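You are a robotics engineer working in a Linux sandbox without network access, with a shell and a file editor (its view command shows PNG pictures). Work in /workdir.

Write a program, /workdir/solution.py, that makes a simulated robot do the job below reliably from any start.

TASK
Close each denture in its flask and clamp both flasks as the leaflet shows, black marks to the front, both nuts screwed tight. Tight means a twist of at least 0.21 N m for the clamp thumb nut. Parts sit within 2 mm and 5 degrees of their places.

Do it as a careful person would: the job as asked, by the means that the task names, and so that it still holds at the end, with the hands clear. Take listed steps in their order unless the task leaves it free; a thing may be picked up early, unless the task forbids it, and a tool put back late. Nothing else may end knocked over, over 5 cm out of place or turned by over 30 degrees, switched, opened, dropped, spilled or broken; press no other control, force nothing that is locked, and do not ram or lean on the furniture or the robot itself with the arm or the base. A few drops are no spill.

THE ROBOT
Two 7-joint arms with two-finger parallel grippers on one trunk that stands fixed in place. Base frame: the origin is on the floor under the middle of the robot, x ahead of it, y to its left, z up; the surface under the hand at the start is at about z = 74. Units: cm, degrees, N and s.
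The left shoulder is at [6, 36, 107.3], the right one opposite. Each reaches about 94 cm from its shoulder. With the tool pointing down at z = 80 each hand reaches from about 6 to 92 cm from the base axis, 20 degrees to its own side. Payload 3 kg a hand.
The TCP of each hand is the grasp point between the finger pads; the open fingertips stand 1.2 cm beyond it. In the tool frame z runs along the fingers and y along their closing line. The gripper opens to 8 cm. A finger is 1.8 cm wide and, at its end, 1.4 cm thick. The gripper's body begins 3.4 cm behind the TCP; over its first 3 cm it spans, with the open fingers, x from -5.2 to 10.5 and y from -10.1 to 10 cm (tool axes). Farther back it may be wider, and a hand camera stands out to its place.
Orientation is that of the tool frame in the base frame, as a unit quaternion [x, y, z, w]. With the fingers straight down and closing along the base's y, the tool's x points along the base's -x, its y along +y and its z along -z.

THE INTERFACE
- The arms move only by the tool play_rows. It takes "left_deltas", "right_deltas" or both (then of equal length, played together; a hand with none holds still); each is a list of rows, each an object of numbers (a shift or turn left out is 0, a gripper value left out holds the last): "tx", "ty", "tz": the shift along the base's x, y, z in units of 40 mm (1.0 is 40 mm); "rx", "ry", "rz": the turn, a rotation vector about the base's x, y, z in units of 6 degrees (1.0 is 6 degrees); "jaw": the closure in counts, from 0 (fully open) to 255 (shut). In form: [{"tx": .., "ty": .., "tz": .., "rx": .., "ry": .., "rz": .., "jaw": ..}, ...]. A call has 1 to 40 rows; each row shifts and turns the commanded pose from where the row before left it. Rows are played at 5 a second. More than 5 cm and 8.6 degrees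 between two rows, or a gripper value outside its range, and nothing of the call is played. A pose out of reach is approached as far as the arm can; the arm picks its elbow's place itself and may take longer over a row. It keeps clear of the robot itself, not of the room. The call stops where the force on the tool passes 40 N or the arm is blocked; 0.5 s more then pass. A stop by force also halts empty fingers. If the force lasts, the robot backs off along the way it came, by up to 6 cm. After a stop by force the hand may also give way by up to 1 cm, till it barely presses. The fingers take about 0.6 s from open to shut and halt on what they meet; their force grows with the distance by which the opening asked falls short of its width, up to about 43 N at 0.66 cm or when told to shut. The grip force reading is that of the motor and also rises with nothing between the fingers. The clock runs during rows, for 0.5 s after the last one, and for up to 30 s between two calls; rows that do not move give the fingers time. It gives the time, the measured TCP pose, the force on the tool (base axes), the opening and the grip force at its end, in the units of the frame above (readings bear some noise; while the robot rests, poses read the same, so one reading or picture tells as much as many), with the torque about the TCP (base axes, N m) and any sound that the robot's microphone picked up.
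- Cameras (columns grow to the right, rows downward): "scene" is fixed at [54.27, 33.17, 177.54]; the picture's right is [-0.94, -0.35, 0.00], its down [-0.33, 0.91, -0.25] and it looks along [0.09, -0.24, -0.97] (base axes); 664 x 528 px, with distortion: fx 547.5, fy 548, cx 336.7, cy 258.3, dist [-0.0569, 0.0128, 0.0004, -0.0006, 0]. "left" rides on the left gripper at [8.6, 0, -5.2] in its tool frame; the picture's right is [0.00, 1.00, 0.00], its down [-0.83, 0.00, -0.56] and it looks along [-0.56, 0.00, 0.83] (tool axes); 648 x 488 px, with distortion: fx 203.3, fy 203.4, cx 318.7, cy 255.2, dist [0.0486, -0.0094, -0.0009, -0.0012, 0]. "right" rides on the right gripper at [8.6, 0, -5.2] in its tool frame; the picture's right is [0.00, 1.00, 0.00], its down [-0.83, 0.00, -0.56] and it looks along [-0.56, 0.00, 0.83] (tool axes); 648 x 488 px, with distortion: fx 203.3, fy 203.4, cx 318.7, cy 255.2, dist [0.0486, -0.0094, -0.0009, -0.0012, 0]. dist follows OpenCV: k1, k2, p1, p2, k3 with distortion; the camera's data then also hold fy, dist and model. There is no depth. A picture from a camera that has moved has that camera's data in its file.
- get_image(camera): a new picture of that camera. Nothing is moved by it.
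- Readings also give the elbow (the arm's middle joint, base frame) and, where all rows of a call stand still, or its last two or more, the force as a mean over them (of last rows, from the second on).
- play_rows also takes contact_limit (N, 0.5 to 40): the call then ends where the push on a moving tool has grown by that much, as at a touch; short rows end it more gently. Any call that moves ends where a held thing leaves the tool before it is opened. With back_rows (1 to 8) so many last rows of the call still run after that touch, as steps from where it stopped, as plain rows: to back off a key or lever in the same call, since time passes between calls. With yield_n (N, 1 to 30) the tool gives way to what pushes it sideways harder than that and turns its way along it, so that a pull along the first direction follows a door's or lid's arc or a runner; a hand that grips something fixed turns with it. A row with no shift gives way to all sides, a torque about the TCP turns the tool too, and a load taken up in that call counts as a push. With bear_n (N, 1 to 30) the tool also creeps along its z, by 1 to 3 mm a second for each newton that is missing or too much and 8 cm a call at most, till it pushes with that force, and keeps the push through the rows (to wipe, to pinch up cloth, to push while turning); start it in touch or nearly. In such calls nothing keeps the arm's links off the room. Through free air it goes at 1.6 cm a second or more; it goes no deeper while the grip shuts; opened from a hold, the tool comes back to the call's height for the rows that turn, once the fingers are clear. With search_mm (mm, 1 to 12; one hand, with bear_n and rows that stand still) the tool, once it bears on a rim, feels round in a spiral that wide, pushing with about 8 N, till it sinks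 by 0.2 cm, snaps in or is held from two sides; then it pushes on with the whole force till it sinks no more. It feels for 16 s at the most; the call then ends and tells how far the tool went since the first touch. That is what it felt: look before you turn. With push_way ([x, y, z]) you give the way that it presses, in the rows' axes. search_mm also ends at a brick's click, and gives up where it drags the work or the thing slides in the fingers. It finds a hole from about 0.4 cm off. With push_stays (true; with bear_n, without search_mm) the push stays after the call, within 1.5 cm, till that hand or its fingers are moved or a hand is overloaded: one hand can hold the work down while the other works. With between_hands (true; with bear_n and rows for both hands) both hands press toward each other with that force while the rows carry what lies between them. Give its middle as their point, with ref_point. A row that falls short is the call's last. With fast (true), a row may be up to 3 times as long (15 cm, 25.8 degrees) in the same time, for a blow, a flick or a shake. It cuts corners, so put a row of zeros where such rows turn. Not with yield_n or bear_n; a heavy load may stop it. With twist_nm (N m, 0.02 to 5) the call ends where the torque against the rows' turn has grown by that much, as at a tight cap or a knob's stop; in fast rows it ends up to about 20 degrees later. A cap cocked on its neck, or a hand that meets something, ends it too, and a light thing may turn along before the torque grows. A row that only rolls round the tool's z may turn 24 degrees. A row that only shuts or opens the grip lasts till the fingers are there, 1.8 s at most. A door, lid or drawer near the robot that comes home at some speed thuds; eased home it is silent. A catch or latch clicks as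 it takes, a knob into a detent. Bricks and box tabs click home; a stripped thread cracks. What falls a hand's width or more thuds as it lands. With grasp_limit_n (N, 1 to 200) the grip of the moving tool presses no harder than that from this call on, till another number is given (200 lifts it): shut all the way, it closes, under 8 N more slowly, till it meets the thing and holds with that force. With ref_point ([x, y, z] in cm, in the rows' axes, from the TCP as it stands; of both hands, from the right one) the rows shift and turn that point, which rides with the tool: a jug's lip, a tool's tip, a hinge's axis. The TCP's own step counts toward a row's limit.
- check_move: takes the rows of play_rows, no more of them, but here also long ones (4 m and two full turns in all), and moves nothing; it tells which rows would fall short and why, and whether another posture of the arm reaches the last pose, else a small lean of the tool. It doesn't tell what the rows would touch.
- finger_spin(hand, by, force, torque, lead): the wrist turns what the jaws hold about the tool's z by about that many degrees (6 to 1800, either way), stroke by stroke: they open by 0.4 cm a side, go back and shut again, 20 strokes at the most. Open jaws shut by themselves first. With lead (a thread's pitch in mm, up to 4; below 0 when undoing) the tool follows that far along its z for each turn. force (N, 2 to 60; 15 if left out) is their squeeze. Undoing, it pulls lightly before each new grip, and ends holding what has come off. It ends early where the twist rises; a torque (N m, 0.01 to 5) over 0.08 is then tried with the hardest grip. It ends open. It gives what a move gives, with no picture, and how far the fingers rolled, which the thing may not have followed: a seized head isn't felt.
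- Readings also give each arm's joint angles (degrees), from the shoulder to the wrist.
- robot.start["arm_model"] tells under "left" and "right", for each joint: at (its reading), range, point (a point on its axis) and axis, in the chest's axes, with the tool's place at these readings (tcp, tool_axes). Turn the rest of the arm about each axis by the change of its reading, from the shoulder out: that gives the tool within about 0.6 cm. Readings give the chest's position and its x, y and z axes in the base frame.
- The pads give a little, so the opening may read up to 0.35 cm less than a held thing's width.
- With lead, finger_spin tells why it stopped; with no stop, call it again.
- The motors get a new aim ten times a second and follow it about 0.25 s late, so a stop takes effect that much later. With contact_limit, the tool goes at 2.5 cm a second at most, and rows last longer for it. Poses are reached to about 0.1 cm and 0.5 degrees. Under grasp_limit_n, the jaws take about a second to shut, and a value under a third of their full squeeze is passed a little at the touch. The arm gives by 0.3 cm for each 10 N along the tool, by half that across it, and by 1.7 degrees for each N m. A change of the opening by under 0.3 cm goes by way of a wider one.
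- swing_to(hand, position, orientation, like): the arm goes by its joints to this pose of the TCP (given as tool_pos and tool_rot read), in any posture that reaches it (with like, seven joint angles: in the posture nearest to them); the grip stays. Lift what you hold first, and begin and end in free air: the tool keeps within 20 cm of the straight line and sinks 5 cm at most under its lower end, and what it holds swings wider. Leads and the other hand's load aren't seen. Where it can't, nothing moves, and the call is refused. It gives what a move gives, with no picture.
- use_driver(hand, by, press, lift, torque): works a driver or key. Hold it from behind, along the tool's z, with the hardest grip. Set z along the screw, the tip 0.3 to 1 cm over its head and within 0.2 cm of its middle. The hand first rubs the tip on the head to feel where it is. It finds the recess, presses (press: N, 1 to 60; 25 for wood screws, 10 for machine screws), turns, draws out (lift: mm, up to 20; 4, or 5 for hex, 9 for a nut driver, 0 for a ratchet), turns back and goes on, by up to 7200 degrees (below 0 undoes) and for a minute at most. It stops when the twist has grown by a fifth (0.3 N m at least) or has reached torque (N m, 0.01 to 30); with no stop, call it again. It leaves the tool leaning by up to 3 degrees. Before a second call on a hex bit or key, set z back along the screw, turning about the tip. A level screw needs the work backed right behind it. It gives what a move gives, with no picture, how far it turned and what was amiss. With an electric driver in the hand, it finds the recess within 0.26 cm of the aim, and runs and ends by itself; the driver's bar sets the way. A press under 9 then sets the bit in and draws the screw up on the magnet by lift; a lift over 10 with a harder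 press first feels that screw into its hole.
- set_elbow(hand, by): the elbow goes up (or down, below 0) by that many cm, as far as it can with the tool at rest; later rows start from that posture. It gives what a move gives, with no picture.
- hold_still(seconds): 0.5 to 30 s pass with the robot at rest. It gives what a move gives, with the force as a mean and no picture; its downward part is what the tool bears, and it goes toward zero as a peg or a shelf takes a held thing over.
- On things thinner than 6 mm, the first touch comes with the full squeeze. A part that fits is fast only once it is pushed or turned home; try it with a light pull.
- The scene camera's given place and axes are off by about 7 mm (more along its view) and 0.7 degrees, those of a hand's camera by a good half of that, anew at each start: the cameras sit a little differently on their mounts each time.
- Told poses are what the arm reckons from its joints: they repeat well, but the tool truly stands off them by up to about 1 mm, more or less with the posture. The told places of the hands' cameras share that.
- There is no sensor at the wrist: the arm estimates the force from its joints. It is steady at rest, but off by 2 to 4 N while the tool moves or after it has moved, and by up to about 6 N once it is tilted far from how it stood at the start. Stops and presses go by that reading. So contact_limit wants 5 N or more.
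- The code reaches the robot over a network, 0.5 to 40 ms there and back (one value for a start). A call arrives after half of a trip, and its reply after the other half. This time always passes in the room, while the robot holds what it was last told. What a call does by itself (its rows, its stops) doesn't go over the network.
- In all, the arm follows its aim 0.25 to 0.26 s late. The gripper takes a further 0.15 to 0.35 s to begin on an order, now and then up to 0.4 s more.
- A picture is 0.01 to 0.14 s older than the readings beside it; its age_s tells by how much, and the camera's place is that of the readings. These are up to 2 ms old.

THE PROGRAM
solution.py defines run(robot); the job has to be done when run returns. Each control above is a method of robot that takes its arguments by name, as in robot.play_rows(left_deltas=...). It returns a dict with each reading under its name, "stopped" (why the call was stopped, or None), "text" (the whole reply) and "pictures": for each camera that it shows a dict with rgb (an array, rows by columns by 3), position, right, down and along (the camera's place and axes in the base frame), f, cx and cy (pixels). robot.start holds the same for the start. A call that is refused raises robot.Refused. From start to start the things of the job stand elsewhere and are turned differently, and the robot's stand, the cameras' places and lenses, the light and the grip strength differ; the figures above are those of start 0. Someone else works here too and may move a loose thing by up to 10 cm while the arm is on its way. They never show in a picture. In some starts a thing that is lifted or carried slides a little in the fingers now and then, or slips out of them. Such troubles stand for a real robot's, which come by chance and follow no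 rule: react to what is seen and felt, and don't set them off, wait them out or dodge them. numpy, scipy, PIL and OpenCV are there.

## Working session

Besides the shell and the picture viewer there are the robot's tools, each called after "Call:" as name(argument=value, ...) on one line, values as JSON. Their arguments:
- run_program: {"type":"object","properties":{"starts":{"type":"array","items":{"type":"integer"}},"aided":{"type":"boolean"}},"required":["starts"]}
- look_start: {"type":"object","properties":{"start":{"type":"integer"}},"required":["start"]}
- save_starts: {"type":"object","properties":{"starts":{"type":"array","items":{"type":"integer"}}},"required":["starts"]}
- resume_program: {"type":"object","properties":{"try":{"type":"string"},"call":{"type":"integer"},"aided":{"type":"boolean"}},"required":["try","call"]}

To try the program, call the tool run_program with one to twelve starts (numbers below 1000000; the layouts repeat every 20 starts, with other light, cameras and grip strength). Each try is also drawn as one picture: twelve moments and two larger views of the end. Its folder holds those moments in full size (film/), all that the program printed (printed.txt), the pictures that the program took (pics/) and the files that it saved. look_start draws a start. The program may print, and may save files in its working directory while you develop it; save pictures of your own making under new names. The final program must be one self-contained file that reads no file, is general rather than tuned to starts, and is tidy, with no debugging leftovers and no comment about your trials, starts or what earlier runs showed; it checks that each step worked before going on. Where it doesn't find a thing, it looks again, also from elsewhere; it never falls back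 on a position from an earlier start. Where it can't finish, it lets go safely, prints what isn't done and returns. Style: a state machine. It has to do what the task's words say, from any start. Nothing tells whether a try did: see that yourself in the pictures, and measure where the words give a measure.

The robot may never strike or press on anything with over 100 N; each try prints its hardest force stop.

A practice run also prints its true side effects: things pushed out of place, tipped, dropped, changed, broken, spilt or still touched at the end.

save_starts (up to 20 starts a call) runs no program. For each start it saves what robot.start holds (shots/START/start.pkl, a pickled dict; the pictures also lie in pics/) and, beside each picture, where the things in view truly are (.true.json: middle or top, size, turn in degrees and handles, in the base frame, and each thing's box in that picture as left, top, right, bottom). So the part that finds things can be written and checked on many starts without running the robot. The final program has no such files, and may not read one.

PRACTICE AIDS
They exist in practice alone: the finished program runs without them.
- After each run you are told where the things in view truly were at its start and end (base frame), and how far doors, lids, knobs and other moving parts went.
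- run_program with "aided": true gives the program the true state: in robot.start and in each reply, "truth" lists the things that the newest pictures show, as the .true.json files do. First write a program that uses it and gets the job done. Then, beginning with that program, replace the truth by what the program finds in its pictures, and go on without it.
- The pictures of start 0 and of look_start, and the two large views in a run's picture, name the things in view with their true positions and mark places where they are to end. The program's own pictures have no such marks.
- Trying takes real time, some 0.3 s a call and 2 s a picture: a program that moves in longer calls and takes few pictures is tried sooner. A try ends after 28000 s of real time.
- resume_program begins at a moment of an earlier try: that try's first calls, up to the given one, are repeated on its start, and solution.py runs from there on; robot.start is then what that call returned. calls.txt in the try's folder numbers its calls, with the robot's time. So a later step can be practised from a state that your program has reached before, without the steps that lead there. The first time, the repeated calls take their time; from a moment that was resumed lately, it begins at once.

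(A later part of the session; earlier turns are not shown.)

```bash
cd /workdir && cat src/c_scene.py
```

```text
# ------------------------------------------------------------------------------------------- scene

PAINT = {"blue": "blue", "yellow": "yellow", "brass": "", "silver": "", "pink": "red", "red": "red", "black": "dark"}
SURE = 0.5          # share of a thing's edges that must show for it to count as seen
SEAT_GAP = 0.07     # the parts stand this much higher than their sizes add up to
NEARBY = (10, 6, 4, 3, 2, 2)    # search widths in pixels for a thing that was seen from farther off


def tone(thing, points, views, scene):
    """The typical colour at some points of a thing, glare aside; None if they show nowhere."""
    points = carry(thing.pose, points)
    seen = [view.sample(view.project(points))[view.sees(points, scene)] for view in best_views(thing, views)]
    return np.percentile(np.vstack(seen), 35, axis=0) if sum(map(len, seen)) else None


def metal_tone(part, views, scene):
    return tone(part, corners((-3.9, -1.4, part.shape.height), (3.9, 1.4, part.shape.height)), views, scene)


def right_colour(part, views, scene):
    shape = part.shape
    if part.kind.mark_z:
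        colour = metal_tone(part, views, scene)
    elif shape is DENTURE:
        colour = tone(part, corners((-0.4, 0.8, 0.3), (0.4, 1.5, 0.3)), views, scene)
    else:
        colour = tone(part, inset(shape.outline, 0.25, shape.widest_z or shape.height - 0.3)[:, :3], views, scene)
    if colour is None:
        return False
    if part.kind.mark_z:
        glare = len(views) == 1 and colour.min() > 1.2
        return (glare or (colour[2] < 0.7 * colour[0]) == (part.colour == "brass")) and likeness(colour, "blue") < 0.5
    if shape is DENTURE and (colour[1] > 0.52 * colour[0]) != (part.colour == "pink"):
        return False
    return colour.max() < 1.15 if part.kind is NUT else likeness(colour, PAINT[part.colour]) > 0.5


def brassiness(nut, views, scene):
    """How much yellower a nut's upper face is round its hole than farther out."""
    inner, outer = (tone(nut, circle(radius, NUT.height)[:, :3], views, scene) for radius in (0.56, 1.1))
    return 0.0 if inner is None or outer is None else (inner / inner.mean() - outer / outer.mean()) @ [1, 0, -1]


def right_build(part, views, scene):
    """Whether what lies at a flask part's pose is a bottom, a ring or a cover like it, and the same way up."""
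    def shows(shape, line, yaw=0):
        probe = Thing("", shape, pose=part.pose @ level(0, 0, part.shape.height - shape.height, yaw))
        return support(probe, views, scene).get(line, 0) > 0.4
    hollow = shows(RING, "inner") or shows(BOTTOM, "inner")
    if part.toppled:
        holes = tone(part, [(x, 0, part.shape.height) for x in (-PIN_X, PIN_X)], views, scene)
        underside = holes is not None and holes[0] < 0.6 * metal_tone(part, views, scene)[0]
        return underside and tilt(part.pose) > 5 and hollow == (part.kind is RING)
    if shows(BOTTOM, "cavity") or shows(BOTTOM, "cavity", 180):
        return part.shape is BOTTOM
    return part.shape is (RING if hollow else COVER)


def front_evidence(thing, views, scene):
    """Above 0 if the pictures put the thing's front on its -y side, below 0 if on the other."""
    line = {BOTTOM: "cavity", BASE: "arrow"}.get(thing.shape)
    if line:
        ahead, reverse = (support(Thing("", thing.shape, pose=thing.pose @ level(0, 0, 0, yaw)), views, scene)
                          for yaw in (0, 180))
        return 10 * (ahead.get(line, 0) - reverse.get(line, 0))
    total = 0.0
    for view, side in itertools.product(views, (-1, 1)):
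        wall = carry(thing.pose, [[[half * x, side * thing.shape.half[1], thing.shape.mark_z + z]
                                   for half in (-1, 1) for x in (0.2, 0.4, 0.6, 1.2, 1.4, 1.6)] for z in (-0.25, 0, 0.25)])
        pixels = view.project(wall)
        along, up = unit(pixels[1, 2] - pixels[1, 0]), pixels[2, 0] - pixels[0, 0]
        height = abs(along[0] * up[1] - along[1] * up[0])
        if height > 0.8 and side * within(thing.pose, view.pose[:3, 3])[1] > 4 and view.sees(wall[1], scene).all():
            inside, beside = view.sample(pixels)[..., 0].reshape(3, 2, 2, 3).mean(axis=3).T
            shade = (inside / beside.clip(0.01)).max(axis=0).min()    # unlike a reflection, the mark ends sharply on both sides
            darkness = (np.interp(height, (1.5, 3.5), (0.92, 0.72)) - shade) / 0.18
            total -= side * min(height - 0.5, 2) * np.clip(darkness, -0.7 * min(beside.mean(), 1), 1.5)
    return total


def on_pins(shape):
    """The two ways in which a part rocks over when two pins are under it."""
    return [pose(PIN_HEIGHT * UP, (side * np.degrees(PIN_HEIGHT / shape.half[1]), 0, 0)) for side in (-1, 1)]


def squared(hold, shape):
    """A part's pose in the tool frame, once the fingers have centred and squared it."""
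    middle = carry(hold, UP * shape.height / 2) * [1, 0, 1]
    y, z = np.array([0, np.sign(hold[1, 1]) if shape.symmetry else 1, 0]), unit(hold[:3, 2] * [1, 0, 1])
    return pose(middle - z * shape.height / 2, np.c_[np.cross(y, z), y, z])


class Scene:
    """Where the board, the clamp base and the parts are, as far as the pictures have shown."""

    def __init__(self):
        self.board = Thing("parts board", BOARD)
        self.base = Thing("clamp base", BASE, "blue")
        self.parts = [Thing(f"{colour} {name}", shape, colour) for colour, name, shape in (
            ("brass", "flask bottom", BOTTOM), ("pink", "denture", DENTURE), ("brass", "flask ring", RING),
            ("brass", "flask cover", COVER), ("silver", "flask bottom", BOTTOM), ("red", "denture", DENTURE),
            ("silver", "flask ring", RING), ("silver", "flask cover", COVER), ("blue", "press bar", BAR),
            ("yellow", "spring", SPRING), ("yellow", "spring", SPRING), ("black", "nut", NUT), ("black", "nut", NUT))]
        self.latest = None          # the part that was put in last
        self.aside = np.zeros(3)    # how far the base has been pushed from its place

    @property
    def home(self):
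        return shifted(self.base.pose, -self.aside)

    def clamp(self):
        return [self.base] + [part for part in self.parts if part.placed]

    def known(self, but=None):
        return [thing for thing in (self.base, *self.parts) if thing.pose is not None and thing is not but]

    def todo(self):
        return [part for part in self.parts if not part.placed]

    def loose(self):
        return [part for part in self.todo() if part.pose is not None]

    def pegs(self):
        return [Thing("peg", PEG, pose=self.board.pose @ pose(place)) for place in PEG_PLACES]

    def seat_height(self, part):
        """The height of a part's foot over the base's when all is clamped."""
        below = [other.kind for other in self.parts[:self.parts.index(part)]]
        stack = sum(shape.height for shape in below if shape.mark_z or shape is BAR)
        return BASE.height + SEAT_GAP + stack + {DENTURE: -DENTURE.sinks, NUT: SPRING.height}.get(part.kind, 0)

    def seats(self, part):
        """The poses at which a part may be put into the clamp."""
        base, z = self.home, POST_TOP - THREAD_START if part.kind is NUT else self.seat_height(part)
        if part.kind.symmetry:
            return [base @ level(0, 0, z, yaw) for yaw in ((0, 180) if part.kind is BAR else (0,))]
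        used = [within(base, twin.middle)[0] for twin in self.clamp() if twin.kind is part.kind and twin is not part]
        return [base @ pose((x, 0, z)) for x in (-POST_X, POST_X) if all(abs(x - other) > 2 for other in used)]

    def seated(self, part):
        """Whether a part's pose is that of a seat. Only the first part has nothing to centre it, so it must be nearer."""
        points = part.shape.outline[:, :3] if part.shape.symmetry else np.zeros((1, 3))
        for seat in () if part.toppled else self.seats(part):
            errors = carry(part.pose, points) - carry(seat, points) - self.aside
            if errors[:, 2].max() < 0.32 and np.hypot(*errors.T[:2]).max() < (0.25 if part is self.parts[0] else 0.6):
                return errors[:, 2].min() > -1.5 and np.ptp(errors[:, 2]) < 0.35 and tilt(part.pose) < 9
        return False

    def move_base(self, where):
        """Give the base a new pose, and take along what is on it."""
        for part in self.parts:
            if part.placed:
                part.pose = where @ inverse(self.base.pose) @ part.pose
        self.base.pose = where

    def inside_board(self, points):
        """How far points lie inside the board's edge."""
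        return np.min(BOARD.half - np.abs(within(self.board.pose, points)[..., :2]), axis=-1)

    def ground(self, points, margin=0.0):
        return np.where(self.inside_board(points) > -margin, BOARD_Z, TABLE_Z)

    def taken(self, part):
        """Whether a part's foot would be inside or under another thing."""
        foot = carry(part.pose, 0.5 * UP)
        return any(np.all(within(thing.pose, foot) * [[1, 1, 1], [-1, -1, 1]] < (*thing.shape.half, thing.shape.height))
                   for thing in self.known(part) if not (thing.placed and thing.shape is DENTURE))

    def floats(self, part):
        """Whether a part would be off the ground with nothing near enough to bear it."""
        points = np.vstack([carry(thing.pose, thing.shape.balls[:, :3]) for thing in self.known(part) + self.pegs()])
        return part.pose[2, 3] > BOARD_Z + 0.1 and np.linalg.norm(points - part.middle, axis=1).min() > part.shape.half[0] + 2

    def burdens(self, part):
        """The loose parts that lie on a part."""
        found = set()
        for other in set(self.loose()) - {part}:
            points = within(part.pose, carry(other.pose, other.shape.balls[:, :3]))
            if np.any(np.all(np.abs(points[:, :2]) < part.shape.half - 0.35, axis=1) & (points[:, 2] > part.shape.height + 0.5)):
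                found.add(other)
        return found

    def rests(self, shape, guess):
        """Guesses at how a part lies at about a pose: flat, on its pins, or leaning on the board's edge."""
        flat = level(*guess[:2, 3], self.ground(guess[:3, 3], 0.5), heading(guess[:3, 0]))
        if shape is not shape.upright and shape.upright.mark_z:
            return [(flat @ rocked, LEANING, 0) for rocked in on_pins(shape)]
        depth = self.inside_board(flat[:3, 3])
        depths = self.inside_board(carry(flat, shape.outline[:, :3]))
        ways = [(flat, FLAT, 0)]
        if depth < 0.5 and depths.max() > -0.2 and depths.min() < -1.5:
            inward = unit(np.array([self.inside_board(flat[:3, 3] + 0.01 * axis) - depth for axis in np.eye(3)]))
            slope = (BOARD_Z - TABLE_Z) / -depths.min()
            lean = pose(turn=np.cross(inward, UP) * np.degrees(np.arcsin(slope)))
            ways.append((pose((*flat[:2, 3], BOARD_Z + slope * depth), (lean @ flat)[:3, :3]), LEANING, 0))
        return ways

    def refine(self, part, views, widths=NEARBY):
        """Fit a loose part, at rest on the ground unless the pictures say otherwise; gives how sure that is."""
        scene, start = self.known(part), part.pose
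        free_score, free = best_fit(part, [(start, LOOSE, 0.1)], views, scene, widths), part.pose
        score = best_fit(part, self.rests(part.shape, free) + self.rests(part.shape, start), views, scene, widths)
        if free_score > score or self.taken(part):
            score, part.pose = free_score, part.pose if close_to(free, part.pose, 0.5, 5) else free
        return score if score > SURE else 0.0

    def sits(self, part, views):
        """Whether the pictures show a placed part in its seat, the right way round."""
        seat, part.front = part.pose, min(part.front, 0.5)
        guesses = [(seat, STANDING, 0), (seat, LOOSE, 0.05)]
        if part.kind.half[0] > PIN_X:
            guesses += [(seat @ rocked, LEANING, 0.05) for rocked in on_pins(part.kind)]
        score = best_fit(part, guesses, views, self.known(part), NEARBY[1:])
        self.orient(part, views)
        sits, part.pose = score > 0.4 and self.seated(part), aligned(seat, part.pose)
        return sits

    def recognise(self, part, views):
        """Whether what lies at a part's pose is no other known thing, and has the part's colour and build."""
        scene = self.known(part)
        if self.taken(part) or not right_colour(part, views, scene):
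            return False
        if part.kind is NUT and not part.shape.symmetry:
            return (brassiness(part, views, scene) < 0.07) == part.toppled
        return not part.kind.mark_z or right_build(part, views, scene)

    def orient(self, thing, views):
        """Turn a thing's frame so that its front is where the pictures so far put it."""
        if thing.shape.mark_z or thing is self.base:
            thing.front += front_evidence(thing, views, self.known(thing))
            if thing.front < 0:
                thing.pose, thing.front = thing.pose @ level(0, 0, 0, 180), -thing.front

    def search(self, part, shape, overhead, heights, leans=((0, 0, 0),), hints=()):
        """The best match for a part of some shape with its foot at about one of some heights: (score, shape, pose)."""
        views, tried, best = overhead.views, [], (0.0, shape.upright, None)
        guesses = [guess for z in heights for guess in overhead.candidates(shape, PAINT[part.colour], z)]
        for guess in [*hints, *(guess for _, guess in sorted(guesses, key=lambda item: -item[0]))]:
            part.shape, part.pose = shape, guess
            if self.taken(part) or self.floats(part) or any(np.linalg.norm(guess[:3, 3] - other) < 1.5 for other in tried):
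                continue
            tried.append(guess[:3, 3])
            for lean in leans:
                part.pose, part.front = guess @ pose(turn=lean), 0.0
                if shape is BOTTOM or len(leans) > 1:
                    fit({part: LOOSE}, views, self.known(part))
                    self.orient(part, views)
                score = self.refine(part, views, NEARBY[len(views) > 1:])
                if score > best[0] and self.recognise(part, views):
                    best = score, shape, part.pose
            if best[0] > SURE + 0.15 or len(tried) == 8:
                break
        return best

    def find(self, part, overhead, astray=False):
        """Search for a part on the ground or, if it is astray, on other things; its pose is None if it isn't there."""
        if astray:
            top = max(thing.pose[2, 3] + thing.shape.height for thing in self.clamp())
            leans = ((0, 0, 0), (14, 0, 0), (-14, 0, 0), (0, 14, 0), (0, -14, 0))
            hints = [shifted(seat, self.aside + part.kind.sinks * UP) for seat in self.seats(part)]
            matches = [self.search(part, part.kind, overhead, (BOARD_Z + 0.8, BOARD_Z + 2, top, top + 0.8), leans, hints)]
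        else:
            shapes = [part.kind] + [shape for shape in TOPPLED if shape.upright is part.kind]
            matches = [self.search(part, shape, overhead, (BOARD_Z, TABLE_Z)) for shape in shapes]
        _, part.shape, part.pose = max(matches, key=lambda match: match[0])
        part.front = 0.0
        if part.pose is not None:
            self.orient(part, overhead.views)
        return part.pose is not None

    def spot_base(self, views):
        """Search for the base all over, without fitting it."""
        for _, guess in Overhead(views).candidates(BASE, "blue", BOARD_Z, 1):
            self.move_base(aligned(guess, guess if self.base.pose is None else self.base.pose))
        return self.base.pose is not None

    def find_clamp(self, views):
        """Find the base; the first time also the board, and with the base how the cameras sit on their mounts."""
        if self.board.pose is not None:
            return self.measure_base(views) or self.spot_base(views) and self.measure_base(views)
        if not self.spot_base(views):
            return False
        cameras = {view.camera: MOUNT for view in views}
        for camera in cameras:
            camera.pose = pose()
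        fit({self.base: FLAT, **cameras}, views, widths=(12, 10, 8, 6, 4, 3, 2, 2), count=20)
        if support(self.base, views)["all"] > SURE:
            self.orient(self.base, views)
            for _, guess in Overhead(views).candidates(BOARD, "", TABLE_Z, 1):
                self.board.pose = aligned(guess, self.base.pose)
                fit({self.board: FLAT}, views, [self.base], count=20)
                self.board.pose = level(*self.board.pose[:2, 3], TABLE_Z, heading(self.board.pose[:3, 0]))
        return self.board.pose is not None

    def find_parts(self, views):
        """Confirm the loose parts and the one placed last, or search for them anew; gives those that are missing."""
        if self.latest and self.latest.placed:
            self.latest.placed = self.sits(self.latest, views)
        overhead = Overhead(views)
        before = {part: (part.shape, part.pose) for part in sorted(self.todo(), key=lambda part: -part.kind.half[0])}
        for part in before:
            part.pose = None
        for part, (_, part.pose) in before.items():
            if part.pose is not None and not (self.refine(part, views, NEARBY[1:]) and self.recognise(part, views)):
                part.pose = None
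        lost = [part for part in before if part.pose is None and not self.find(part, overhead)]
        for part in sorted(lost, key=lambda part: before[part][1] is not None):
            part.shape, part.pose = before[part]
            if part.pose is None or not self.burdens(part):
                self.find(part, overhead, astray=True)
        return [part for part in lost if part.pose is None]

    def measure_hold(self, part, tool, hold, view):
        """A held part's pose in the tool frame; the fingers may have squared it, and it may have slid down in them."""
        down = tool[:3, :3] @ (-tool[2, :3] * [1, 0, 1])
        square = squared(hold, part.shape)
        guesses = [(tool @ square, HELD, 0), (tool @ hold, HELD, 0.02)]
        guesses += [(tool @ pose(turn=(0, pitch, 0)) @ square, HELD, 0.05) for pitch in (-7, 7)]
        guesses += [(shifted(tool @ square, slide * down), SLID, 0.08) for slide in (0.35, 0.7, 1.05)]
        hidden = part.kind is SPRING and part.toppled
        if hidden or best_fit(part, guesses, [view], self.known(part), NEARBY) < 0.4:
            part.pose = tool @ square
        return inverse(tool) @ part.pose

    def measure_base(self, views, height=BASE.height):
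        """Fit the base anew, true to the pictures at some height over its foot; gives whether it is there."""
        probe, others = Thing("", BASE, pose=self.base.pose), self.known(self.base)
        fit({probe: STANDING}, views, others, NEARBY)
        shares = support(probe, views, others)
        there = max(shares["all"], shares.get("posts", 0) - 0.2) > SURE
        if there:
            self.move_base(level(*carry(probe.pose, height * UP)[:2], BOARD_Z, heading(probe.pose[:3, 0])))
        return there

    def measure_stack(self, view):
        """The pose of a base on which the topmost flask part would stand exactly in its place."""
        for top in [part for part in self.clamp() if part.kind.mark_z][-1:]:
            top.pose = self.base.pose @ pose(self.seat_height(top) * UP)
            fit({top: STACKED}, [view], self.known(top), NEARBY[2:])
            if support(top, [view], self.known(top))["all"] > SURE:
                return level(*top.middle[:2], BOARD_Z, heading(top.pose[:3, 0]))
        return self.base.pose

    def measure_nut(self, nut, view):
        """Centre a nut on its post and fit its height."""
        x, _, z = within(self.base.pose, nut.pose[:3, 3])
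        nut.pose = self.base.pose @ pose((np.sign(x) * POST_X, 0, z))
        fit({nut: THREADED}, [view], self.known(nut))
```

```bash
cd /workdir && cat src/d_plan.py
```

```text
# ---------------------------------------------------------------------------------------- planning

DOWN = pose(turn=(0, 180, 0))
UPPER_ARM, FOREARM, WRIST_REACH = 32.7, 39.3, 71.75
WRIST_BACK, WRIST_ASIDE = 20.0, 8.8
HAND_BOXES = [((-2.4, -10.3, -6.0), (2.4, 10.3, -3.4)), ((-3.0, -10.3, -16.0), (3.0, 10.3, -6.0)),  # body
              ((-5.3, -1.8, -8.5), (-3.0, 1.8, -4.3)),                                              # plug
              ((6.8, -1.3, -7.1), (10.6, 1.3, -3.4)), ((3.0, -0.4, -10.0), (8.6, 0.4, -7.4))]       # camera, stalk
CLUTTER_Z = 77.6    # the tray and the shirts beyond the board's ends
CARRY_Z = 81.0      # a held part passes over the others
CLEAR_Z = 96.0      # the fingertips pass over the posts
STALK_ROLL = 7.0    # takes the camera's stalk past a post


def attitude(yaw=0.0, pitch=0.0, roll=0.0):
    """A tool pose at the origin; pitch lowers the camera, roll lifts a finger."""
    return pose(turn=Rotation.from_euler("ZXY", [yaw, roll, -pitch], degrees=True).as_matrix()) @ DOWN


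def tip_drop(pitch):
    """How far the lowest edge of a fingertip lies under the TCP."""
    return 1.2 * np.cos(np.radians(pitch)) + 0.9 * abs(np.sin(np.radians(pitch)))


# Tool poses about a fingertip edge that pulls along +x, each with its opening and its lean over the part:
# the shut fingers' broad side (camera behind or ahead), their narrow side, or one finger of the open hand.
HOOKS = [(attitude(0, -lean) @ pose((0.9, 0, -1.2)), 0.0, lean) for lean in (0, 15, 25, 32, 38, 44, 50)]
HOOKS += [(attitude(180, lean) @ pose((-0.9, 0, -1.2)), 0.0, lean) for lean in (0, 15)]
HOOKS += [(pose(tip_drop(pitch) * UP) @ attitude(90 * side, pitch) @ pose((0, 1.4 * side, 0)), 0.0, 0)
          for pitch in (0, 17, -30, -45) for side in (1, -1)]
HOOKS += [(pose((0, -0.7 * side, tip_drop(23))) @ attitude(90 * side, 23) @ pose((0, 1.4 * side, 0)), 0.0, 0)
          for side in (1, -1)]
HOOKS += [(attitude(90 * side, 0, lean * side) @ pose((0, -4 * side, -1.2)), 8.0, lean)
          for lean in (0, 4, 8, 12) for side in (1, -1)]
HOOKS += [(attitude(0, -41) @ pose((0.9, 2.7 * side, -1.2)), 4.0, 41) for side in (1, -1)]
# The same for one finger that pushes the base's end, with the hand leaning back from the post.
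PUSHERS = [(attitude(0, lean) @ pose((0.9, side * (opening / 2 + 0.7), -1.2)), opening, lean)
           for opening, lean in ((4.0, 11), (8.0, 23)) for side in (1, -1)]


def hand_boxes(opening):
    inner = opening / 2
    finger = np.array([((-0.9, inner, -1.0), (0.9, inner + 1.4, 1.2)), ((-1.1, inner + 0.2, -3.4), (1.1, inner + 2.7, -1.0))])
    return np.concatenate([finger, finger * [1, -1, 1], HAND_BOXES])


def box_distances(points, boxes):
    """Distance of each point from the nearest of some boxes."""
    outside = np.abs(points[:, None] - boxes.mean(axis=1)) - np.abs(boxes[:, 1] - boxes[:, 0]) / 2
    return np.sqrt(np.sum(np.maximum(outside, 0) ** 2, axis=2).min(axis=1))


class Obstacles:
    """Things as they stand now, as a cloud of balls. Hands come from above, so what overhangs counts down to the ground."""

    def __init__(self, things):
        self.things, clouds = list(things), []
        for thing in self.things:
            balls = np.c_[carry(thing.pose, thing.shape.balls[:, :3]), thing.shape.balls[:, 3]]
            drops = np.arange(3, thing.middle[2] - BOARD_Z, 3) if thing.shape in ON_POSTS else ()
            clouds.append(np.vstack([balls, *(balls[::2] - (0, 0, drop, 0) for drop in drops)]))
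        self.points, self.radii = np.vstack(clouds)[:, :3], np.vstack(clouds)[:, 3]
        self.owners = np.repeat(np.arange(len(clouds)), [len(cloud) for cloud in clouds])

    def nearer(self, distances, margin):
        return {self.things[i] for i in np.unique(self.owners[distances - self.radii < margin])}

    def near_part(self, shape, where, margin):
        return self.nearer(box_distances(within(where, self.points), np.array(shape.boxes)), margin)


class ArmModel:
    """Reach and bulk of one arm."""

    def __init__(self, hand, start):
        self.side = SIDE[hand]
        self.shoulder = np.add(start["chest position"], start["arm_model"][hand]["point"][0])

    def wrist(self, tools, rounds=0):
        """The wrist joint's place and the way from it to the tool's axis: for a straight arm, refined for a bent one."""
        axis, tip = tools[..., :3, 2], tools[..., :3, 3]
        aside = across(tip - self.shoulder, axis)
        for _ in range(rounds):
            aside = unit(aside + across(self.forearm(tip - WRIST_BACK * axis - WRIST_ASIDE * aside), axis))
        return tip - WRIST_BACK * axis - WRIST_ASIDE * aside, aside

    def forearm(self, wrist, bow=12):
        """The forearm's way where it meets the wrist (or, without its bow, from the elbow, which stays up and a bit out)."""
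        length = np.clip(np.linalg.norm(wrist - self.shoulder, axis=-1, keepdims=True), 20, WRIST_REACH)
        way = unit(wrist - self.shoulder)
        up = across(UP + 0.23 * self.side * np.cross(UP, way), way)
        dip = np.arccos((length ** 2 + FOREARM ** 2 - UPPER_ARM ** 2) / (2 * length * FOREARM)) + np.radians(bow)
        return np.cos(dip) * way - np.sin(dip) * up

    def bend(self, tools):
        """The sine of the tool's angle under the forearm; below 0 the wrist would have to flip over."""
        return np.sum(tools[..., :3, 2] * across(-UP, self.forearm(self.wrist(tools)[0])), axis=-1)

    def twist(self, tools):
        """The last joint's angle from the middle of its range."""
        x, y, _ = np.einsum("...i,...ij->j...", self.wrist(tools)[1], tools[..., :3, :3])
        return wrapped(heading((-x, -y)) + 45 * self.side)

    def stretch(self, tools):
        return np.linalg.norm(self.wrist(tools)[0] - self.shoulder, axis=-1)

    def reaches(self, tools, spare=0.0):
        return ((self.stretch(tools) < WRIST_REACH - spare) & (np.abs(self.twist(tools)) < 156 - 10 * spare)
                & (self.bend(tools) > spare / 5 - 0.05))

    def strain(self, tools):
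        """A cost for coming near the ends of reach, twist and bend."""
        stretch, twist = self.stretch(tools), np.abs(self.twist(tools))
        excesses = (stretch - 69, 6 * (stretch - 71.2), (twist - 135) / 5, twist / 200, 20 * (0.25 - self.bend(tools)))
        return np.maximum(excesses, 0).sum(axis=0)

    def reachable(self, tool):
        """A pose, drawn toward the shoulder if the arm is too short for it."""
        return shifted(tool, max(self.stretch(tool) - WRIST_REACH, 0) * 1.2 * unit((self.shoulder - tool[:3, 3]) * [1, 1, 0]))

    def route(self, start, goal, step=3.5, turn=7.0):
        """Poses from one to another, turning the way round that the last joint allows."""
        ends = []
        for tool in (start, goal):
            lean = unit(np.cross(-UP, tool[:3, 2])) * (180 - tilt(tool))
            yaw = heading(-(pose(turn=-lean) @ tool)[:3, 0])
            middle = heading(tool[:3, 3] - self.shoulder) - 45 * self.side + self.twist(tool)
            ends.append(np.r_[tool[:3, 3], lean, wrapped(yaw, middle)])
        change = ends[1] - ends[0]
        count = int(max(np.linalg.norm(change[:3]) / step, np.linalg.norm(change[3:]) / turn)) + 1
        return [pose(state[:3], state[3:6]) @ attitude(state[6]) for state in np.linspace(*ends, count + 1)]

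    def limb_distances(self, tool, points):
        """Distance of each point from wrist and forearm, taken as rods."""
        wrist, aside = self.wrist(tool, 3)
        back, inner = -self.forearm(wrist, 0), self.side * np.cross(tool[:3, 2], aside)
        rods = [(carry(tool, (0, 0, -14.5)), carry(tool, (0, 0, -23)), 4.5), (carry(tool, (0, 0, -20)), wrist, 5.0),
                (wrist, wrist + 8 * inner, 6.0), (wrist + 8.5 * inner, wrist + 20 * back + 4 * inner, 5.0),
                (wrist + 18 * back, wrist + FOREARM * back, 6.0)]
        distances = np.inf
        for a, b, radius in rods:
            share = np.clip((points - a) @ (b - a) / np.sum((b - a) ** 2), 0, 1)
            distances = np.minimum(distances, np.linalg.norm(points - a - share[:, None] * (b - a), axis=1) - radius)
        return distances

    def hits(self, tool, opening, obstacles, margin):
        """The things that hand or arm would come too near, at a pose or on the last of the way down to it."""
        points, boxes = within(tool, obstacles.points), hand_boxes(opening)
        distances = self.limb_distances(tool, obstacles.points)
        near = np.flatnonzero(np.all(np.abs(points - (2.6, 0, -7.4)) < (11, 13.3, 11.6), axis=1))
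        near = near[box_distances(points[near], boxes) < margin + 2]
        for rise in np.arange(0, 3, 0.5):
            distances[near] = np.minimum(distances[near], box_distances(points[near] - rise * tool[2, :3], boxes))
        return obstacles.nearer(distances, margin)

    def crowding(self, tool, obstacles):
        """A cost for leaving the arm little room, since it picks its elbow's place itself."""
        return 10 * max(2.5 - np.min(self.limb_distances(tool, obstacles.points) - obstacles.radii), 0)


@dataclass
class Plan:
    """A way to move a thing: a grasp, or a stroke of a fingertip that ends at a second tool pose."""
    cost: float
    part: Thing
    arm: ArmModel
    tool: np.ndarray
    opening: float
    end: np.ndarray = None
    blockers: set = frozenset()
    trail: list = ()          # the poses through which a stroke takes the thing
    direct: bool = False      # the same grasp can take the part to its seat

    def among(self, refusals):
        return any(plan.arm is self.arm and np.all(np.abs(plan.tool - self.tool) < (0.12, 0.12, 0.12, distance))
                   for plan, distance in refusals)


def grips_on(shape):
    """Tool poses in a part's frame, each with its cost and opening."""
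    width = 2 * shape.half[1]
    if shape.symmetry:
        turns, rolls = (0, 180), (0, 4, -4) + ((9, -9) if shape.height > 1.5 else ())
        shifts = [shape.grip_x] + [side * x for x in (1.6, 2.8, 4.4) if x < shape.half[0] - 1.5 for side in (1, -1)]
        asides = (0, (7.2 - width) / 2, (width - 7.2) / 2)
    else:
        turns, rolls, shifts, asides = range(0, 360, 10), (0,), (0, -0.45, -0.9), (0,)
    for turn, pitch, roll in itertools.product(turns, (0, 12, 23, -12, -22, -30, -38, -45), rolls):
        rise = shape.half[1] * np.tan(np.radians(abs(roll)))
        height = min(shape.tip_z, max(shape.height - 0.9 - 2 * rise, 0.1)) + tip_drop(pitch) + rise * (1 + 2.2 / shape.half[1])
        for shift, aside in itertools.product(shifts, asides):
            sunk = 0
            if not shape.symmetry:
                if shift < -0.5 and -35 < pitch < 20:
                    continue
                sunk, shift = min(-shift / 2, shape.tip_z - 0.15), -shift if pitch > 20 else shift
            grip = level(0, 0, height - sunk, turn) @ pose((-shift, aside, 0)) @ attitude(0, pitch, roll)
            cost = abs(pitch) / 5 + 2 * abs(roll) / shape.height + 6 * abs(shift - shifts[0]) / shape.half[0] + 6 * bool(aside)
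            yield cost, grip, 8.0 if aside else min(width + 1.6, 8.0)
            if not aside:
                yield cost + 2, grip, width + 0.7
            if sunk:
                yield cost + 3, shifted(grip, (sunk + 0.1) * UP), width + 1.2
            if not aside and not roll and not pitch and shape is shape.upright:
                for bite in (0.55, 0.12):
                    yield cost + 6 / bite, shifted(grip, (shape.height - bite + 1.2 - height) * UP), width + 1.2


class Planner:
    """Finds grasps, pulls, parking places, placing poses and ways that the arms can take without collision."""

    def __init__(self, scene, arms):
        self.scene, self.arms = scene, arms
        self.grips = {shape: [np.array(column) for column in zip(*grips_on(shape))]
                      for shape in {part.shape for part in scene.parts}.union(TOPPLED)}
        self.refused = []    # plans not to be made again, each with the distance within which others count as the same
        self.bad_spots = []  # parking places that the held part couldn't be brought to
        self.lane = []      # poses between which the base is to slide

    def obstacles(self, part):
        return Obstacles(self.scene.known(part) + self.scene.pegs())

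    def clamp_at(self, shift):
        return [Thing(thing.name, thing.shape, pose=shifted(thing.pose, shift)) for thing in self.scene.clamp()]

    def obstacles_at_turn(self, part):
        """All things but a part, once the base is in its place and the parts before that one are on it."""
        scene = self.scene
        earlier = scene.parts[:scene.parts.index(part)]
        clamp = self.clamp_at(-scene.aside)
        clamp += [Thing(thing.name, thing.kind, pose=seat)
                  for thing in earlier if not thing.placed for seat in scene.seats(thing)]
        return Obstacles(clamp + [thing for thing in scene.loose() if thing not in (*earlier, part)] + scene.pegs())

    def clears_ground(self, tool, opening):
        boxes = hand_boxes(opening)
        own = (boxes[:, :1] + corners((0, 0, 0), (1, 1, 1)) * np.diff(boxes, axis=1)).reshape(-1, 3)
        points = carry(tool, own)
        beyond = np.abs(within(self.scene.board.pose, points)[:, 0]) > BOARD.half[0] + 3
        ground = np.where(beyond, CLUTTER_Z, self.scene.ground(points, 0.3))
        return np.all(points[:, 2] > ground + np.where(own[:, 2] > -2, 0.03, 0.4))

    def way(self, arm, goal):
        """Poses over the hand and over a goal, at the lowest level at which hand and load can cross."""
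        obstacles = None if self.scene.board.pose is None else self.obstacles(arm.held)
        for z in np.arange(CARRY_Z if obstacles else CLEAR_Z, CLEAR_Z + 5, 1.5):
            ends = [arm.reachable(raised(tool, max(z, tool[2, 3]))) for tool in (arm.tool, goal)]
            if not obstacles or not any(arm.hits(tool, arm.opening, obstacles, 1.0)
                                        or arm.held and obstacles.near_part(arm.held.shape, tool @ arm.hold, 1.0)
                                        for tool in arm.route(*ends, step=1.5, turn=5)):
                break
        return ends

    def entry(self, part, seat, tool):
        """For a tool pose at a seat, the poses on the way in: in front of the clamp, then over the seat."""
        height = within(self.scene.base.pose, seat[:3, 3])[2]
        over = shifted(tool, UP * (POST_TOP + 0.7 - height if part.shape in ON_POSTS else 1.9))
        return shifted(over, -(2 * part.shape.half[1] + 1.5) * self.scene.base.pose[:3, 1]), over

    def placing(self, arm, part, hold, obstacles, spare=0.0):
        """The best way to bring a part, held in some way, to a seat: (cost, seat, pose at which it is let go)."""
        shape = part.shape
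        if shape is NUT and tilt(DOWN @ hold) > 5:
            return None
        rolls = (0, 4, STALK_ROLL) if shape.mark_z or shape is DENTURE else (0,)
        turns = (0,) if shape.symmetry else range(0, 360, 30)
        leans = [pose((0, 0, shape.half[1] * np.sin(np.radians(roll))), (roll, 0, turn)) for roll in rolls for turn in turns]
        seats, goals = map(np.array, zip(*[(seat, seat @ lean) for seat in self.scene.seats(part) for lean in leans]))
        tools = goals @ inverse(hold)
        costs = np.resize(rolls, len(tools)) + arm.strain(tools) + arm.stretch(tools) / 20
        stack = {thing for thing in obstacles.things if thing.shape is shape and not shape.symmetry
                 or thing.shape.mark_z and np.linalg.norm((thing.pose - self.scene.home)[:2, 3]) < 1}
        for i in sorted(np.flatnonzero(arm.reaches(tools, spare)), key=costs.__getitem__):
            front, over = self.entry(part, seats[i], tools[i])
            if not any(arm.hits(tool, 2 * shape.half[1] + 1.2, obstacles, 0.05 + spare / 2) - stack
                       for tool in (tools[i], *np.linspace(over, front, 6))):
                return costs[i], seats[i], goals[i]
        return None

    def grasp(self, part, where, obstacles, movable=(), direct=None, spare=0.0):
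        """The best grasp on a part at a pose; direct asks for (True) or prefers (False) one that can also place it."""
        oddities, grips, openings = self.grips[part.shape]
        tools, options = where @ grips, []
        for arm in self.arms:
            costs = oddities + arm.strain(tools) + 20 * (direct is False) * (oddities > 2)
            usable = arm.reaches(tools, spare) & ((oddities <= 2) | (not direct))
            options += [(Plan(costs[i], part, arm, tools[i], openings[i]), oddities[i]) for i in np.flatnonzero(usable)]
        best, later = None, None if direct is None else self.obstacles_at_turn(part)
        for plan, oddity in sorted(options, key=lambda option: option[0].cost):
            if best and plan.cost >= best.cost:
                break
            if plan.among(self.refused) or not self.clears_ground(plan.tool, plan.opening):
                continue
            plan.blockers = plan.arm.hits(plan.tool, plan.opening, obstacles, 0.3 + spare)
            if not plan.blockers <= set(movable):
                continue
            plan.cost += 100 * len(plan.blockers) + plan.arm.crowding(plan.tool, obstacles)
            if direct is not None and oddity <= 2 and not part.toppled:
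                placing = self.placing(plan.arm, part, inverse(plan.tool) @ where, later, 0.2)
                plan.cost += placing[0] if placing else 20
                plan.direct = bool(placing)
            if (plan.direct or not direct) and (best is None or plan.cost < best.cost):
                best = plan
        return best

    def pull(self, part, catches, obstacles, movable):
        """The best way to hook a fingertip behind a part and draw it to where it can be grasped."""
        options, touching = [], obstacles.near_part(part.shape, part.pose, 0.3)
        for (catch, gap, way), length in itertools.product(catches, (3, 5, 8)):
            trail = self.trail(part, catch, direction(way), length)
            swept, *passed = (obstacles.near_part(part.shape, where, 0.1) for where in trail[::-2])
            swept -= {thing for thing in touching if unit(part.middle - thing.middle) @ direction(way) > 0.6}
            swept |= set().union(*passed) - touching
            if not swept <= set(movable):
                continue
            hook = part.pose @ level(*catch, way - heading(part.pose[:3, 0]))
            if tilt(hook) > 10:
                hook = level(*hook[:3, 3], way)
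            draw = (length + 0.3) * direction(way) + (carry(trail[-1], catch)[2] - hook[2, 3]) * UP
            for arm, (turned, opening, lean) in itertools.product(self.arms, HOOKS):
                back = gap + max(part.shape.height - catch[2], 0.5) * np.tan(np.radians(lean))
                tool = hook @ pose((-back, 0, 0)) @ turned
                if arm.reaches(tool) and arm.reaches(shifted(tool, draw)):
                    cost = 40 + length + tilt(DOWN @ tool) / 5 + arm.strain(tool)
                    options.append(Plan(cost, part, arm, tool, opening, shifted(tool, draw), swept, trail))
        best, outcomes = None, {}
        for plan in sorted(options, key=lambda option: option.cost + 100 * len(option.blockers)):
            if best and plan.cost + 100 * len(plan.blockers) >= best.cost:
                break
            tools = np.linspace(plan.tool, plan.end, 4)
            if plan.among(self.refused) or not all(self.clears_ground(tool, plan.opening) for tool in tools):
                continue
            plan.blockers = plan.blockers.union(*(plan.arm.hits(tool, plan.opening, obstacles, 0.3) for tool in tools))
            if not plan.blockers <= set(movable):
                continue
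            if id(plan.trail) not in outcomes:
                outcomes[id(plan.trail)] = self.grasp(part, plan.trail[-1], obstacles, movable, spare=0.5)
            outcome = outcomes[id(plan.trail)]
            if outcome:
                plan.cost += outcome.cost + 100 * len(plan.blockers - outcome.blockers)
                plan.cost += max(plan.arm.crowding(tool, obstacles) for tool in tools)
                if best is None or plan.cost < best.cost:
                    best = plan
        return best

    @staticmethod
    def catches(part):
        """Points at which to pull a long part nearer (a pin, the far wall), each with the finger's gap and a heading."""
        shape = part.shape
        for x, way in itertools.product((-PIN_X, PIN_X), range(105, 256, 15)) if shape.mark_z else ():
            yield np.array([x, 0, shape.height + 0.12]), PIN_R + 0.3, way
        for end, side in itertools.product((-1, 1), (-1, 1)) if shape.half[0] > 3 else ():
            if side * part.pose[0, 1] > 0.3:
                yield np.r_[(shape.half - (1.5, 0)) * (end, side), 0.3], 0.4, heading(-side * part.pose[:3, 1])

    @staticmethod
    def shoves(part):
        """The same for moving any part straight in any direction, by its foot or by its top."""
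        shape = part.shape
        for way, z in itertools.product(range(0, 360, 15), (0.15, min(shape.height - 0.5, 1))):
            yield z * UP, np.max(-shape.outline[:, :3] @ (direction(way) @ part.pose[:3, :3])) + 0.4, way

    def trail(self, part, catch, way, length):
        """The poses through which a part swings when a point near its end is drawn along a way."""
        point, yaw, poses = carry(part.pose, catch), heading(part.pose[:3, 0]), []
        for _ in range(length):
            pivot = point - 1.65 * catch[0] * direction(yaw)
            point = point + way
            yaw = heading(catch[0] * (point - pivot)) if catch[0] else yaw
            poses.append(self.scene.rests(part.shape, level(*point, yaw) @ pose(-catch))[-1][0])
        return poses

    def free_spots(self, arm, waiting, margin):
        """Poses on the board at which the held part can be set down: near ones with room round them first."""
        shape, board, now = arm.held.shape, self.scene.board.pose, self.obstacles(arm.held)
        limit = BOARD.half - (max(shape.half[0] - 1, 2.2), 2.2)
        spots = carry(board, grid(-limit, limit + 0.1, BOARD.height, 1.6).reshape(-1, 3))
        room = np.linalg.norm(spots[:, None, :2] - now.points[:, :2], axis=2).min(axis=1) - shape.half[1]
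        spots, room = spots[room > margin], room[room > margin]
        costs = np.linalg.norm(spots - arm.tool[:3, 3], axis=1) / 5 - np.minimum(room, 5)
        costs += sum(2 * np.maximum(16 - np.linalg.norm(other.middle - spots, axis=1), 0) for other in waiting)
        costs += sum(4 * np.maximum(6 - np.linalg.norm(spot - spots, axis=1), 0) for spot in self.bad_spots)
        places = np.tile([level(0, 0, 0, yaw) for yaw in range(0, 360, 30)], (len(spots), 1, 1))
        places[:, :3, 3] = np.repeat(spots, 12, axis=0)
        tools = places @ inverse(arm.hold)
        costs = np.repeat(costs, 12) + arm.strain(tools) + np.abs(arm.twist(tools) - arm.twist(arm.tool)) / 60
        for i in sorted(np.flatnonzero(arm.reaches(tools, 0.5)), key=costs.__getitem__):
            if not (self.in_lane(shape, places[i], self.lane, 4) or now.near_part(shape, places[i], margin)
                    or arm.hits(tools[i], 2 * shape.half[1] + 1.2, now, 0.5)) and self.clears_ground(shifted(tools[i], UP), 8.0):
                yield places[i]

    def parking(self, arm, waiting):
        """Where to set the held part down: away from waiting parts and, if possible, ready to go to its seat."""
        part, later, fallbacks, tried = arm.held, self.obstacles_at_turn(arm.held), [], set()
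        for where in itertools.chain(self.free_spots(arm, waiting, 1.2), self.free_spots(arm, waiting, 0.6)):
            key = (where if part.shape.symmetry else where[:, 3]).tobytes()
            if key not in tried:
                tried.add(key)
                if self.grasp(part, where, later, direct=True, spare=0.5):
                    return where
                if len(fallbacks) < 30:
                    plan = self.grasp(part, where, later, self.scene.loose(), spare=0.3)
                    fallbacks.append((plan.cost if plan else np.inf, where))
        return min(fallbacks, key=lambda fallback: fallback[0], default=(0, None))[1]

    @staticmethod
    def in_lane(shape, where, lane, run_up):
        """Whether a part lies where the base slides between some poses, or within a run-up of that."""
        if not lane:
            return False
        along, aside, _ = within(lane[0], carry(where, shape.outline[:, :3])).T
        stops = [within(lane[0], stop[:3, 3])[0] for stop in lane]
        beyond = np.maximum(min(stops) - along, along - max(stops)) - BASE.half[0]
        return np.any((beyond < run_up) & (np.abs(aside) < BASE.half[1] + 0.2 * run_up))

    def slides(self, lengths):
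        """Plans to push the base along itself by one of some lengths, the best first."""
        base, plans = self.scene.base, []
        clamp, around = Obstacles(self.scene.clamp()), Obstacles(self.scene.loose() + self.scene.pegs())
        for length, arm, (pusher, opening, lean) in itertools.product(lengths, self.arms, PUSHERS):
            ahead = base.pose @ level(0, 0, 0, 180 * (length < 0))
            tool, touch, end = (ahead @ pose((x - BASE.half[0], 0, 1)) @ pusher for x in (-0.5, 0, abs(length) + 0.9))
            if arm.reaches(tool) and arm.reaches(end) and not arm.hits(shifted(touch, UP), opening, clamp, 0.2):
                lane = [base.pose, base.pose @ pose((length, 0, 0))]
                blockers = {thing for thing in around.things if self.in_lane(thing.shape, thing.pose, lane, 1.5)}
                blockers |= arm.hits(tool, opening, around, 0.3)
                cost = 15 * len(clamp.things) - 11 + lean + abs(length) + arm.strain(end) + 8 * len(blockers)
                plans.append(Plan(cost, base, arm, tool, opening, end, blockers, lane))
        return sorted((plan for plan in plans if not plan.among(self.refused)), key=lambda plan: plan.cost)

    def stranded(self, parts):
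        """Those of some parts that can't be grasped where they lie once the clamp is being filled."""
        return [part for part in parts if not self.grasp(part, part.pose, self.obstacles_at_turn(part), self.scene.loose())]

    def taking(self, part, obstacles, movable, direct=None):
        return (self.grasp(part, part.pose, obstacles, movable, direct)
                or self.pull(part, self.catches(part), obstacles, movable)
                or self.pull(part, self.shoves(part), obstacles, movable))

    def first_move(self, part, movable, direct=None):
        """The plan to begin with to get at a part: its own, or that for a part in its way."""
        movable, obstacles = movable - {part}, self.obstacles(part)
        for burden in sorted(self.scene.burdens(part) & movable, key=self.scene.parts.index):
            if first := self.first_move(burden, movable):
                return first
        while (plan := self.taking(part, obstacles, movable, direct)) and plan.blockers:
            blocker = min(plan.blockers, key=self.scene.parts.index)
            if first := self.first_move(blocker, movable):
                return first
            movable = movable - {blocker}
        return plan

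    def first_slide(self, slides):
        """The plan to begin with to slide the base in one of some ways: the push, or that for a part in its lane."""
        scene, loose = self.scene, self.scene.loose()
        for slide in slides:
            moves = [self.first_move(part, set(loose)) for part in loose if part in slide.blockers]
            if slide.blockers <= set(loose) and all(moves):
                self.lane = [scene.base.pose, scene.home, slide.trail[-1]]
                return moves[0] if moves else slide
        return None

    def first_fetch(self, part):
        """The plan to begin with to get at a stranded part, with the base slid aside if that is easier."""
        scene, loose = self.scene, set(self.scene.loose()) - {part}
        along, others = scene.base.pose[:3, 0], [*loose, *scene.pegs()]
        unhindered, here = (self.taking(part, Obstacles(others + clamp), loose) for clamp in ([], scene.clamp()))
        least, worthwhile = here.cost if here else np.inf, []
        for slide in self.slides(np.arange(-21, 22, 3) - scene.aside @ along) if unhindered else ():
            if part in slide.blockers or slide.cost + unhindered.cost >= least:
                continue
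            shift = (slide.trail[-1] - scene.base.pose)[:3, 3]
            plan = self.taking(part, Obstacles(others + self.clamp_at(shift - 0.8 * along) + self.clamp_at(shift + 0.8 * along)), loose)
            if plan and slide.cost + plan.cost < least:
                least, worthwhile = slide.cost + plan.cost, [slide] + worthwhile
        return self.first_slide(worthwhile) or self.first_move(part, loose)
```

```bash
cd /workdir && cat src/e_arm.py
```

```text
# -------------------------------------------------------------------------------------------- arms

TOUCH_N, STROKE_N = 6, 32


class Setback(Exception):
    """A step didn't turn out as planned."""


def row(shift=(0, 0, 0), turn=(0, 0, 0)):
    return dict(zip(("tx", "ty", "tz", "rx", "ry", "rz"), [*np.divide(shift, 4).tolist(), *np.divide(turn, 6).tolist()]))


PAUSE = [row()] * 3


class Arm(ArmModel):
    """One arm with its gripper and camera, driven in terms of tool poses."""

    def __init__(self, robot, hand):
        super().__init__(hand, robot.start)
        self.robot, self.hand, self.reading = robot, hand, robot.start
        self.camera = Camera()
        self.rest = pose((66, 46 * self.side, 101)) @ DOWN
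        self.held = None    # the thing in the fingers
        self.hold = None    # its pose in the tool frame
        self.meant = None   # that pose as the grasp should have left it

    @property
    def tool(self):
        turn = Rotation.from_quat(self.reading[f"{self.hand}_tool_rot"])
        return pose(self.reading[f"{self.hand}_tool_pos"], turn.as_matrix())

    @property
    def opening(self):
        return self.reading[f"{self.hand}_width"]

    @property
    def wound_up(self):
        """Whether the shoulder's joints have drifted far round, which cuts the arm's reach."""
        return np.any(np.abs(self.reading[f"{self.hand}_joint angles"])[[0, 2]] > (70, 40))

    def unwind(self):
        """Get back to a posture like the first, as far as the robot finds a way."""
        with contextlib.suppress(self.robot.Refused):
            self.reading = self.robot.set_elbow(hand=self.hand, by=20)
        with contextlib.suppress(self.robot.Refused):
            if self.wound_up:
                self.reading = self.robot.swing_to(hand=self.hand, position=self.reading[f"{self.hand}_tool_pos"],
                                                   orientation=self.reading[f"{self.hand}_tool_rot"],
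                                                   like=self.robot.start[f"{self.hand}_joint angles"])

    def rows(self, goals):
        return [row(*step_between(a, b)) for leg in itertools.pairwise([self.tool, *goals])
                for a, b in itertools.pairwise(self.route(*leg))]

    def call(self, rows, **options):
        self.reading = self.robot.play_rows(**{f"{self.hand}_deltas": rows}, **options)
        return self.reading["stopped"]

    def play(self, rows, **options):
        """Play rows and see that the load stays in the fingers; gives whether they ended at a touch."""
        for first in range(0, len(rows), 40):
            stopped = self.call(rows[first:first + 40], **options)
            if self.held and not self.holds():
                raise Setback(f"the {self.held.name} isn't in the fingers as it should be")
            if stopped and "as was asked" not in stopped:
                raise Setback(f"the {self.hand} arm {stopped}")
            if "leant on" in self.reading["text"]:
                raise Setback(f"the {self.hand} arm touched something")
            if stopped:
                return True
        return False

    def can_move(self, *goals):
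        """Whether the robot itself reckons that it gets to the last of some poses by way of the others."""
        rows = [row(*step_between(a, b)) for leg in itertools.pairwise([self.tool, *goals])
                for a, b in itertools.pairwise(self.route(*leg, step=20, turn=30))]
        text = self.robot.check_move(**{f"{self.hand}_deltas": rows})["text"]
        return not text.partition(" (")[0].endswith(f" {len(rows)}")

    def move(self, *goals, **options):
        self.play(self.rows(goals), **options)
        if not close_to(self.tool, goals[-1], 1, 5):
            raise Setback(f"the {self.hand} arm didn't get there")

    def trim(self, goal):
        """Go to a pose and steer out what is left of the error."""
        self.move(goal)
        for _ in range(6):
            error = step_between(self.tool, goal)
            wide = np.abs(error) > [(0.04, 0.04, 0.2), (0.4, 0.4, 0.25)]
            if not wide.any():
                break
            self.play([row(*(0.6 * error * wide))])
        if not close_to(self.tool, goal, 0.3, 2):
            raise Setback(f"the {self.hand} arm doesn't reach")

    def feel(self, shift, step=0.15, limit=TOUCH_N):
        """Shift the tool gently; gives whether it touched something on the way."""
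        count = int(np.linalg.norm(shift) / step) + 1
        return self.play([row(shift / count)] * count, contact_limit=limit)

    def lower(self, z, step=0.15, limit=TOUCH_N):
        return self.feel((z - self.tool[2, 3]) * UP, step, limit)

    def search(self):
        """Bear down lightly and feel round till the held part sinks."""
        self.call(PAUSE, bear_n=8, search_mm=5, push_way=[0, 0, -1])

    def rise(self, height):
        count = int(height / 1.5) + 1
        self.play([row(UP * height / count)] * count)

    def open(self, opening):
        self.held = None
        if abs(opening - self.opening) > 0.3:
            self.play([{"jaw": float(255 * (1 - min(opening, 8) / 8))}])

    def grip(self, thing):
        """Shut the fingers on a thing at its known pose."""
        self.held, self.hold = thing, inverse(self.tool) @ thing.pose
        self.meant = squared(self.hold, thing.shape)
        self.play([{"jaw": 255}], grasp_limit_n=thing.shape.squeeze)

    def holds(self):
        """Whether the fingers' opening fits the thing that should be in them."""
        return bool(self.held) and abs(self.opening - 2 * self.held.shape.half[1]) < 0.5

    def release(self):
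        self.open(self.opening + 1.2)

    def look(self):
        self.play(PAUSE)
        picture = self.robot.get_image(camera=self.hand)["pictures"][self.hand]
        return View(picture, self.camera, self.tool, self.opening)

    def spin(self, angle):
        """Screw on the nut between the fingers; gives whether it got tight."""
        self.held = None
        self.reading = self.robot.finger_spin(hand=self.hand, by=angle, force=15, torque=NUT_TORQUE, lead=10 * THREAD_PITCH * np.sign(angle).item())
        return "rose to the torque" in self.reading["text"]
```

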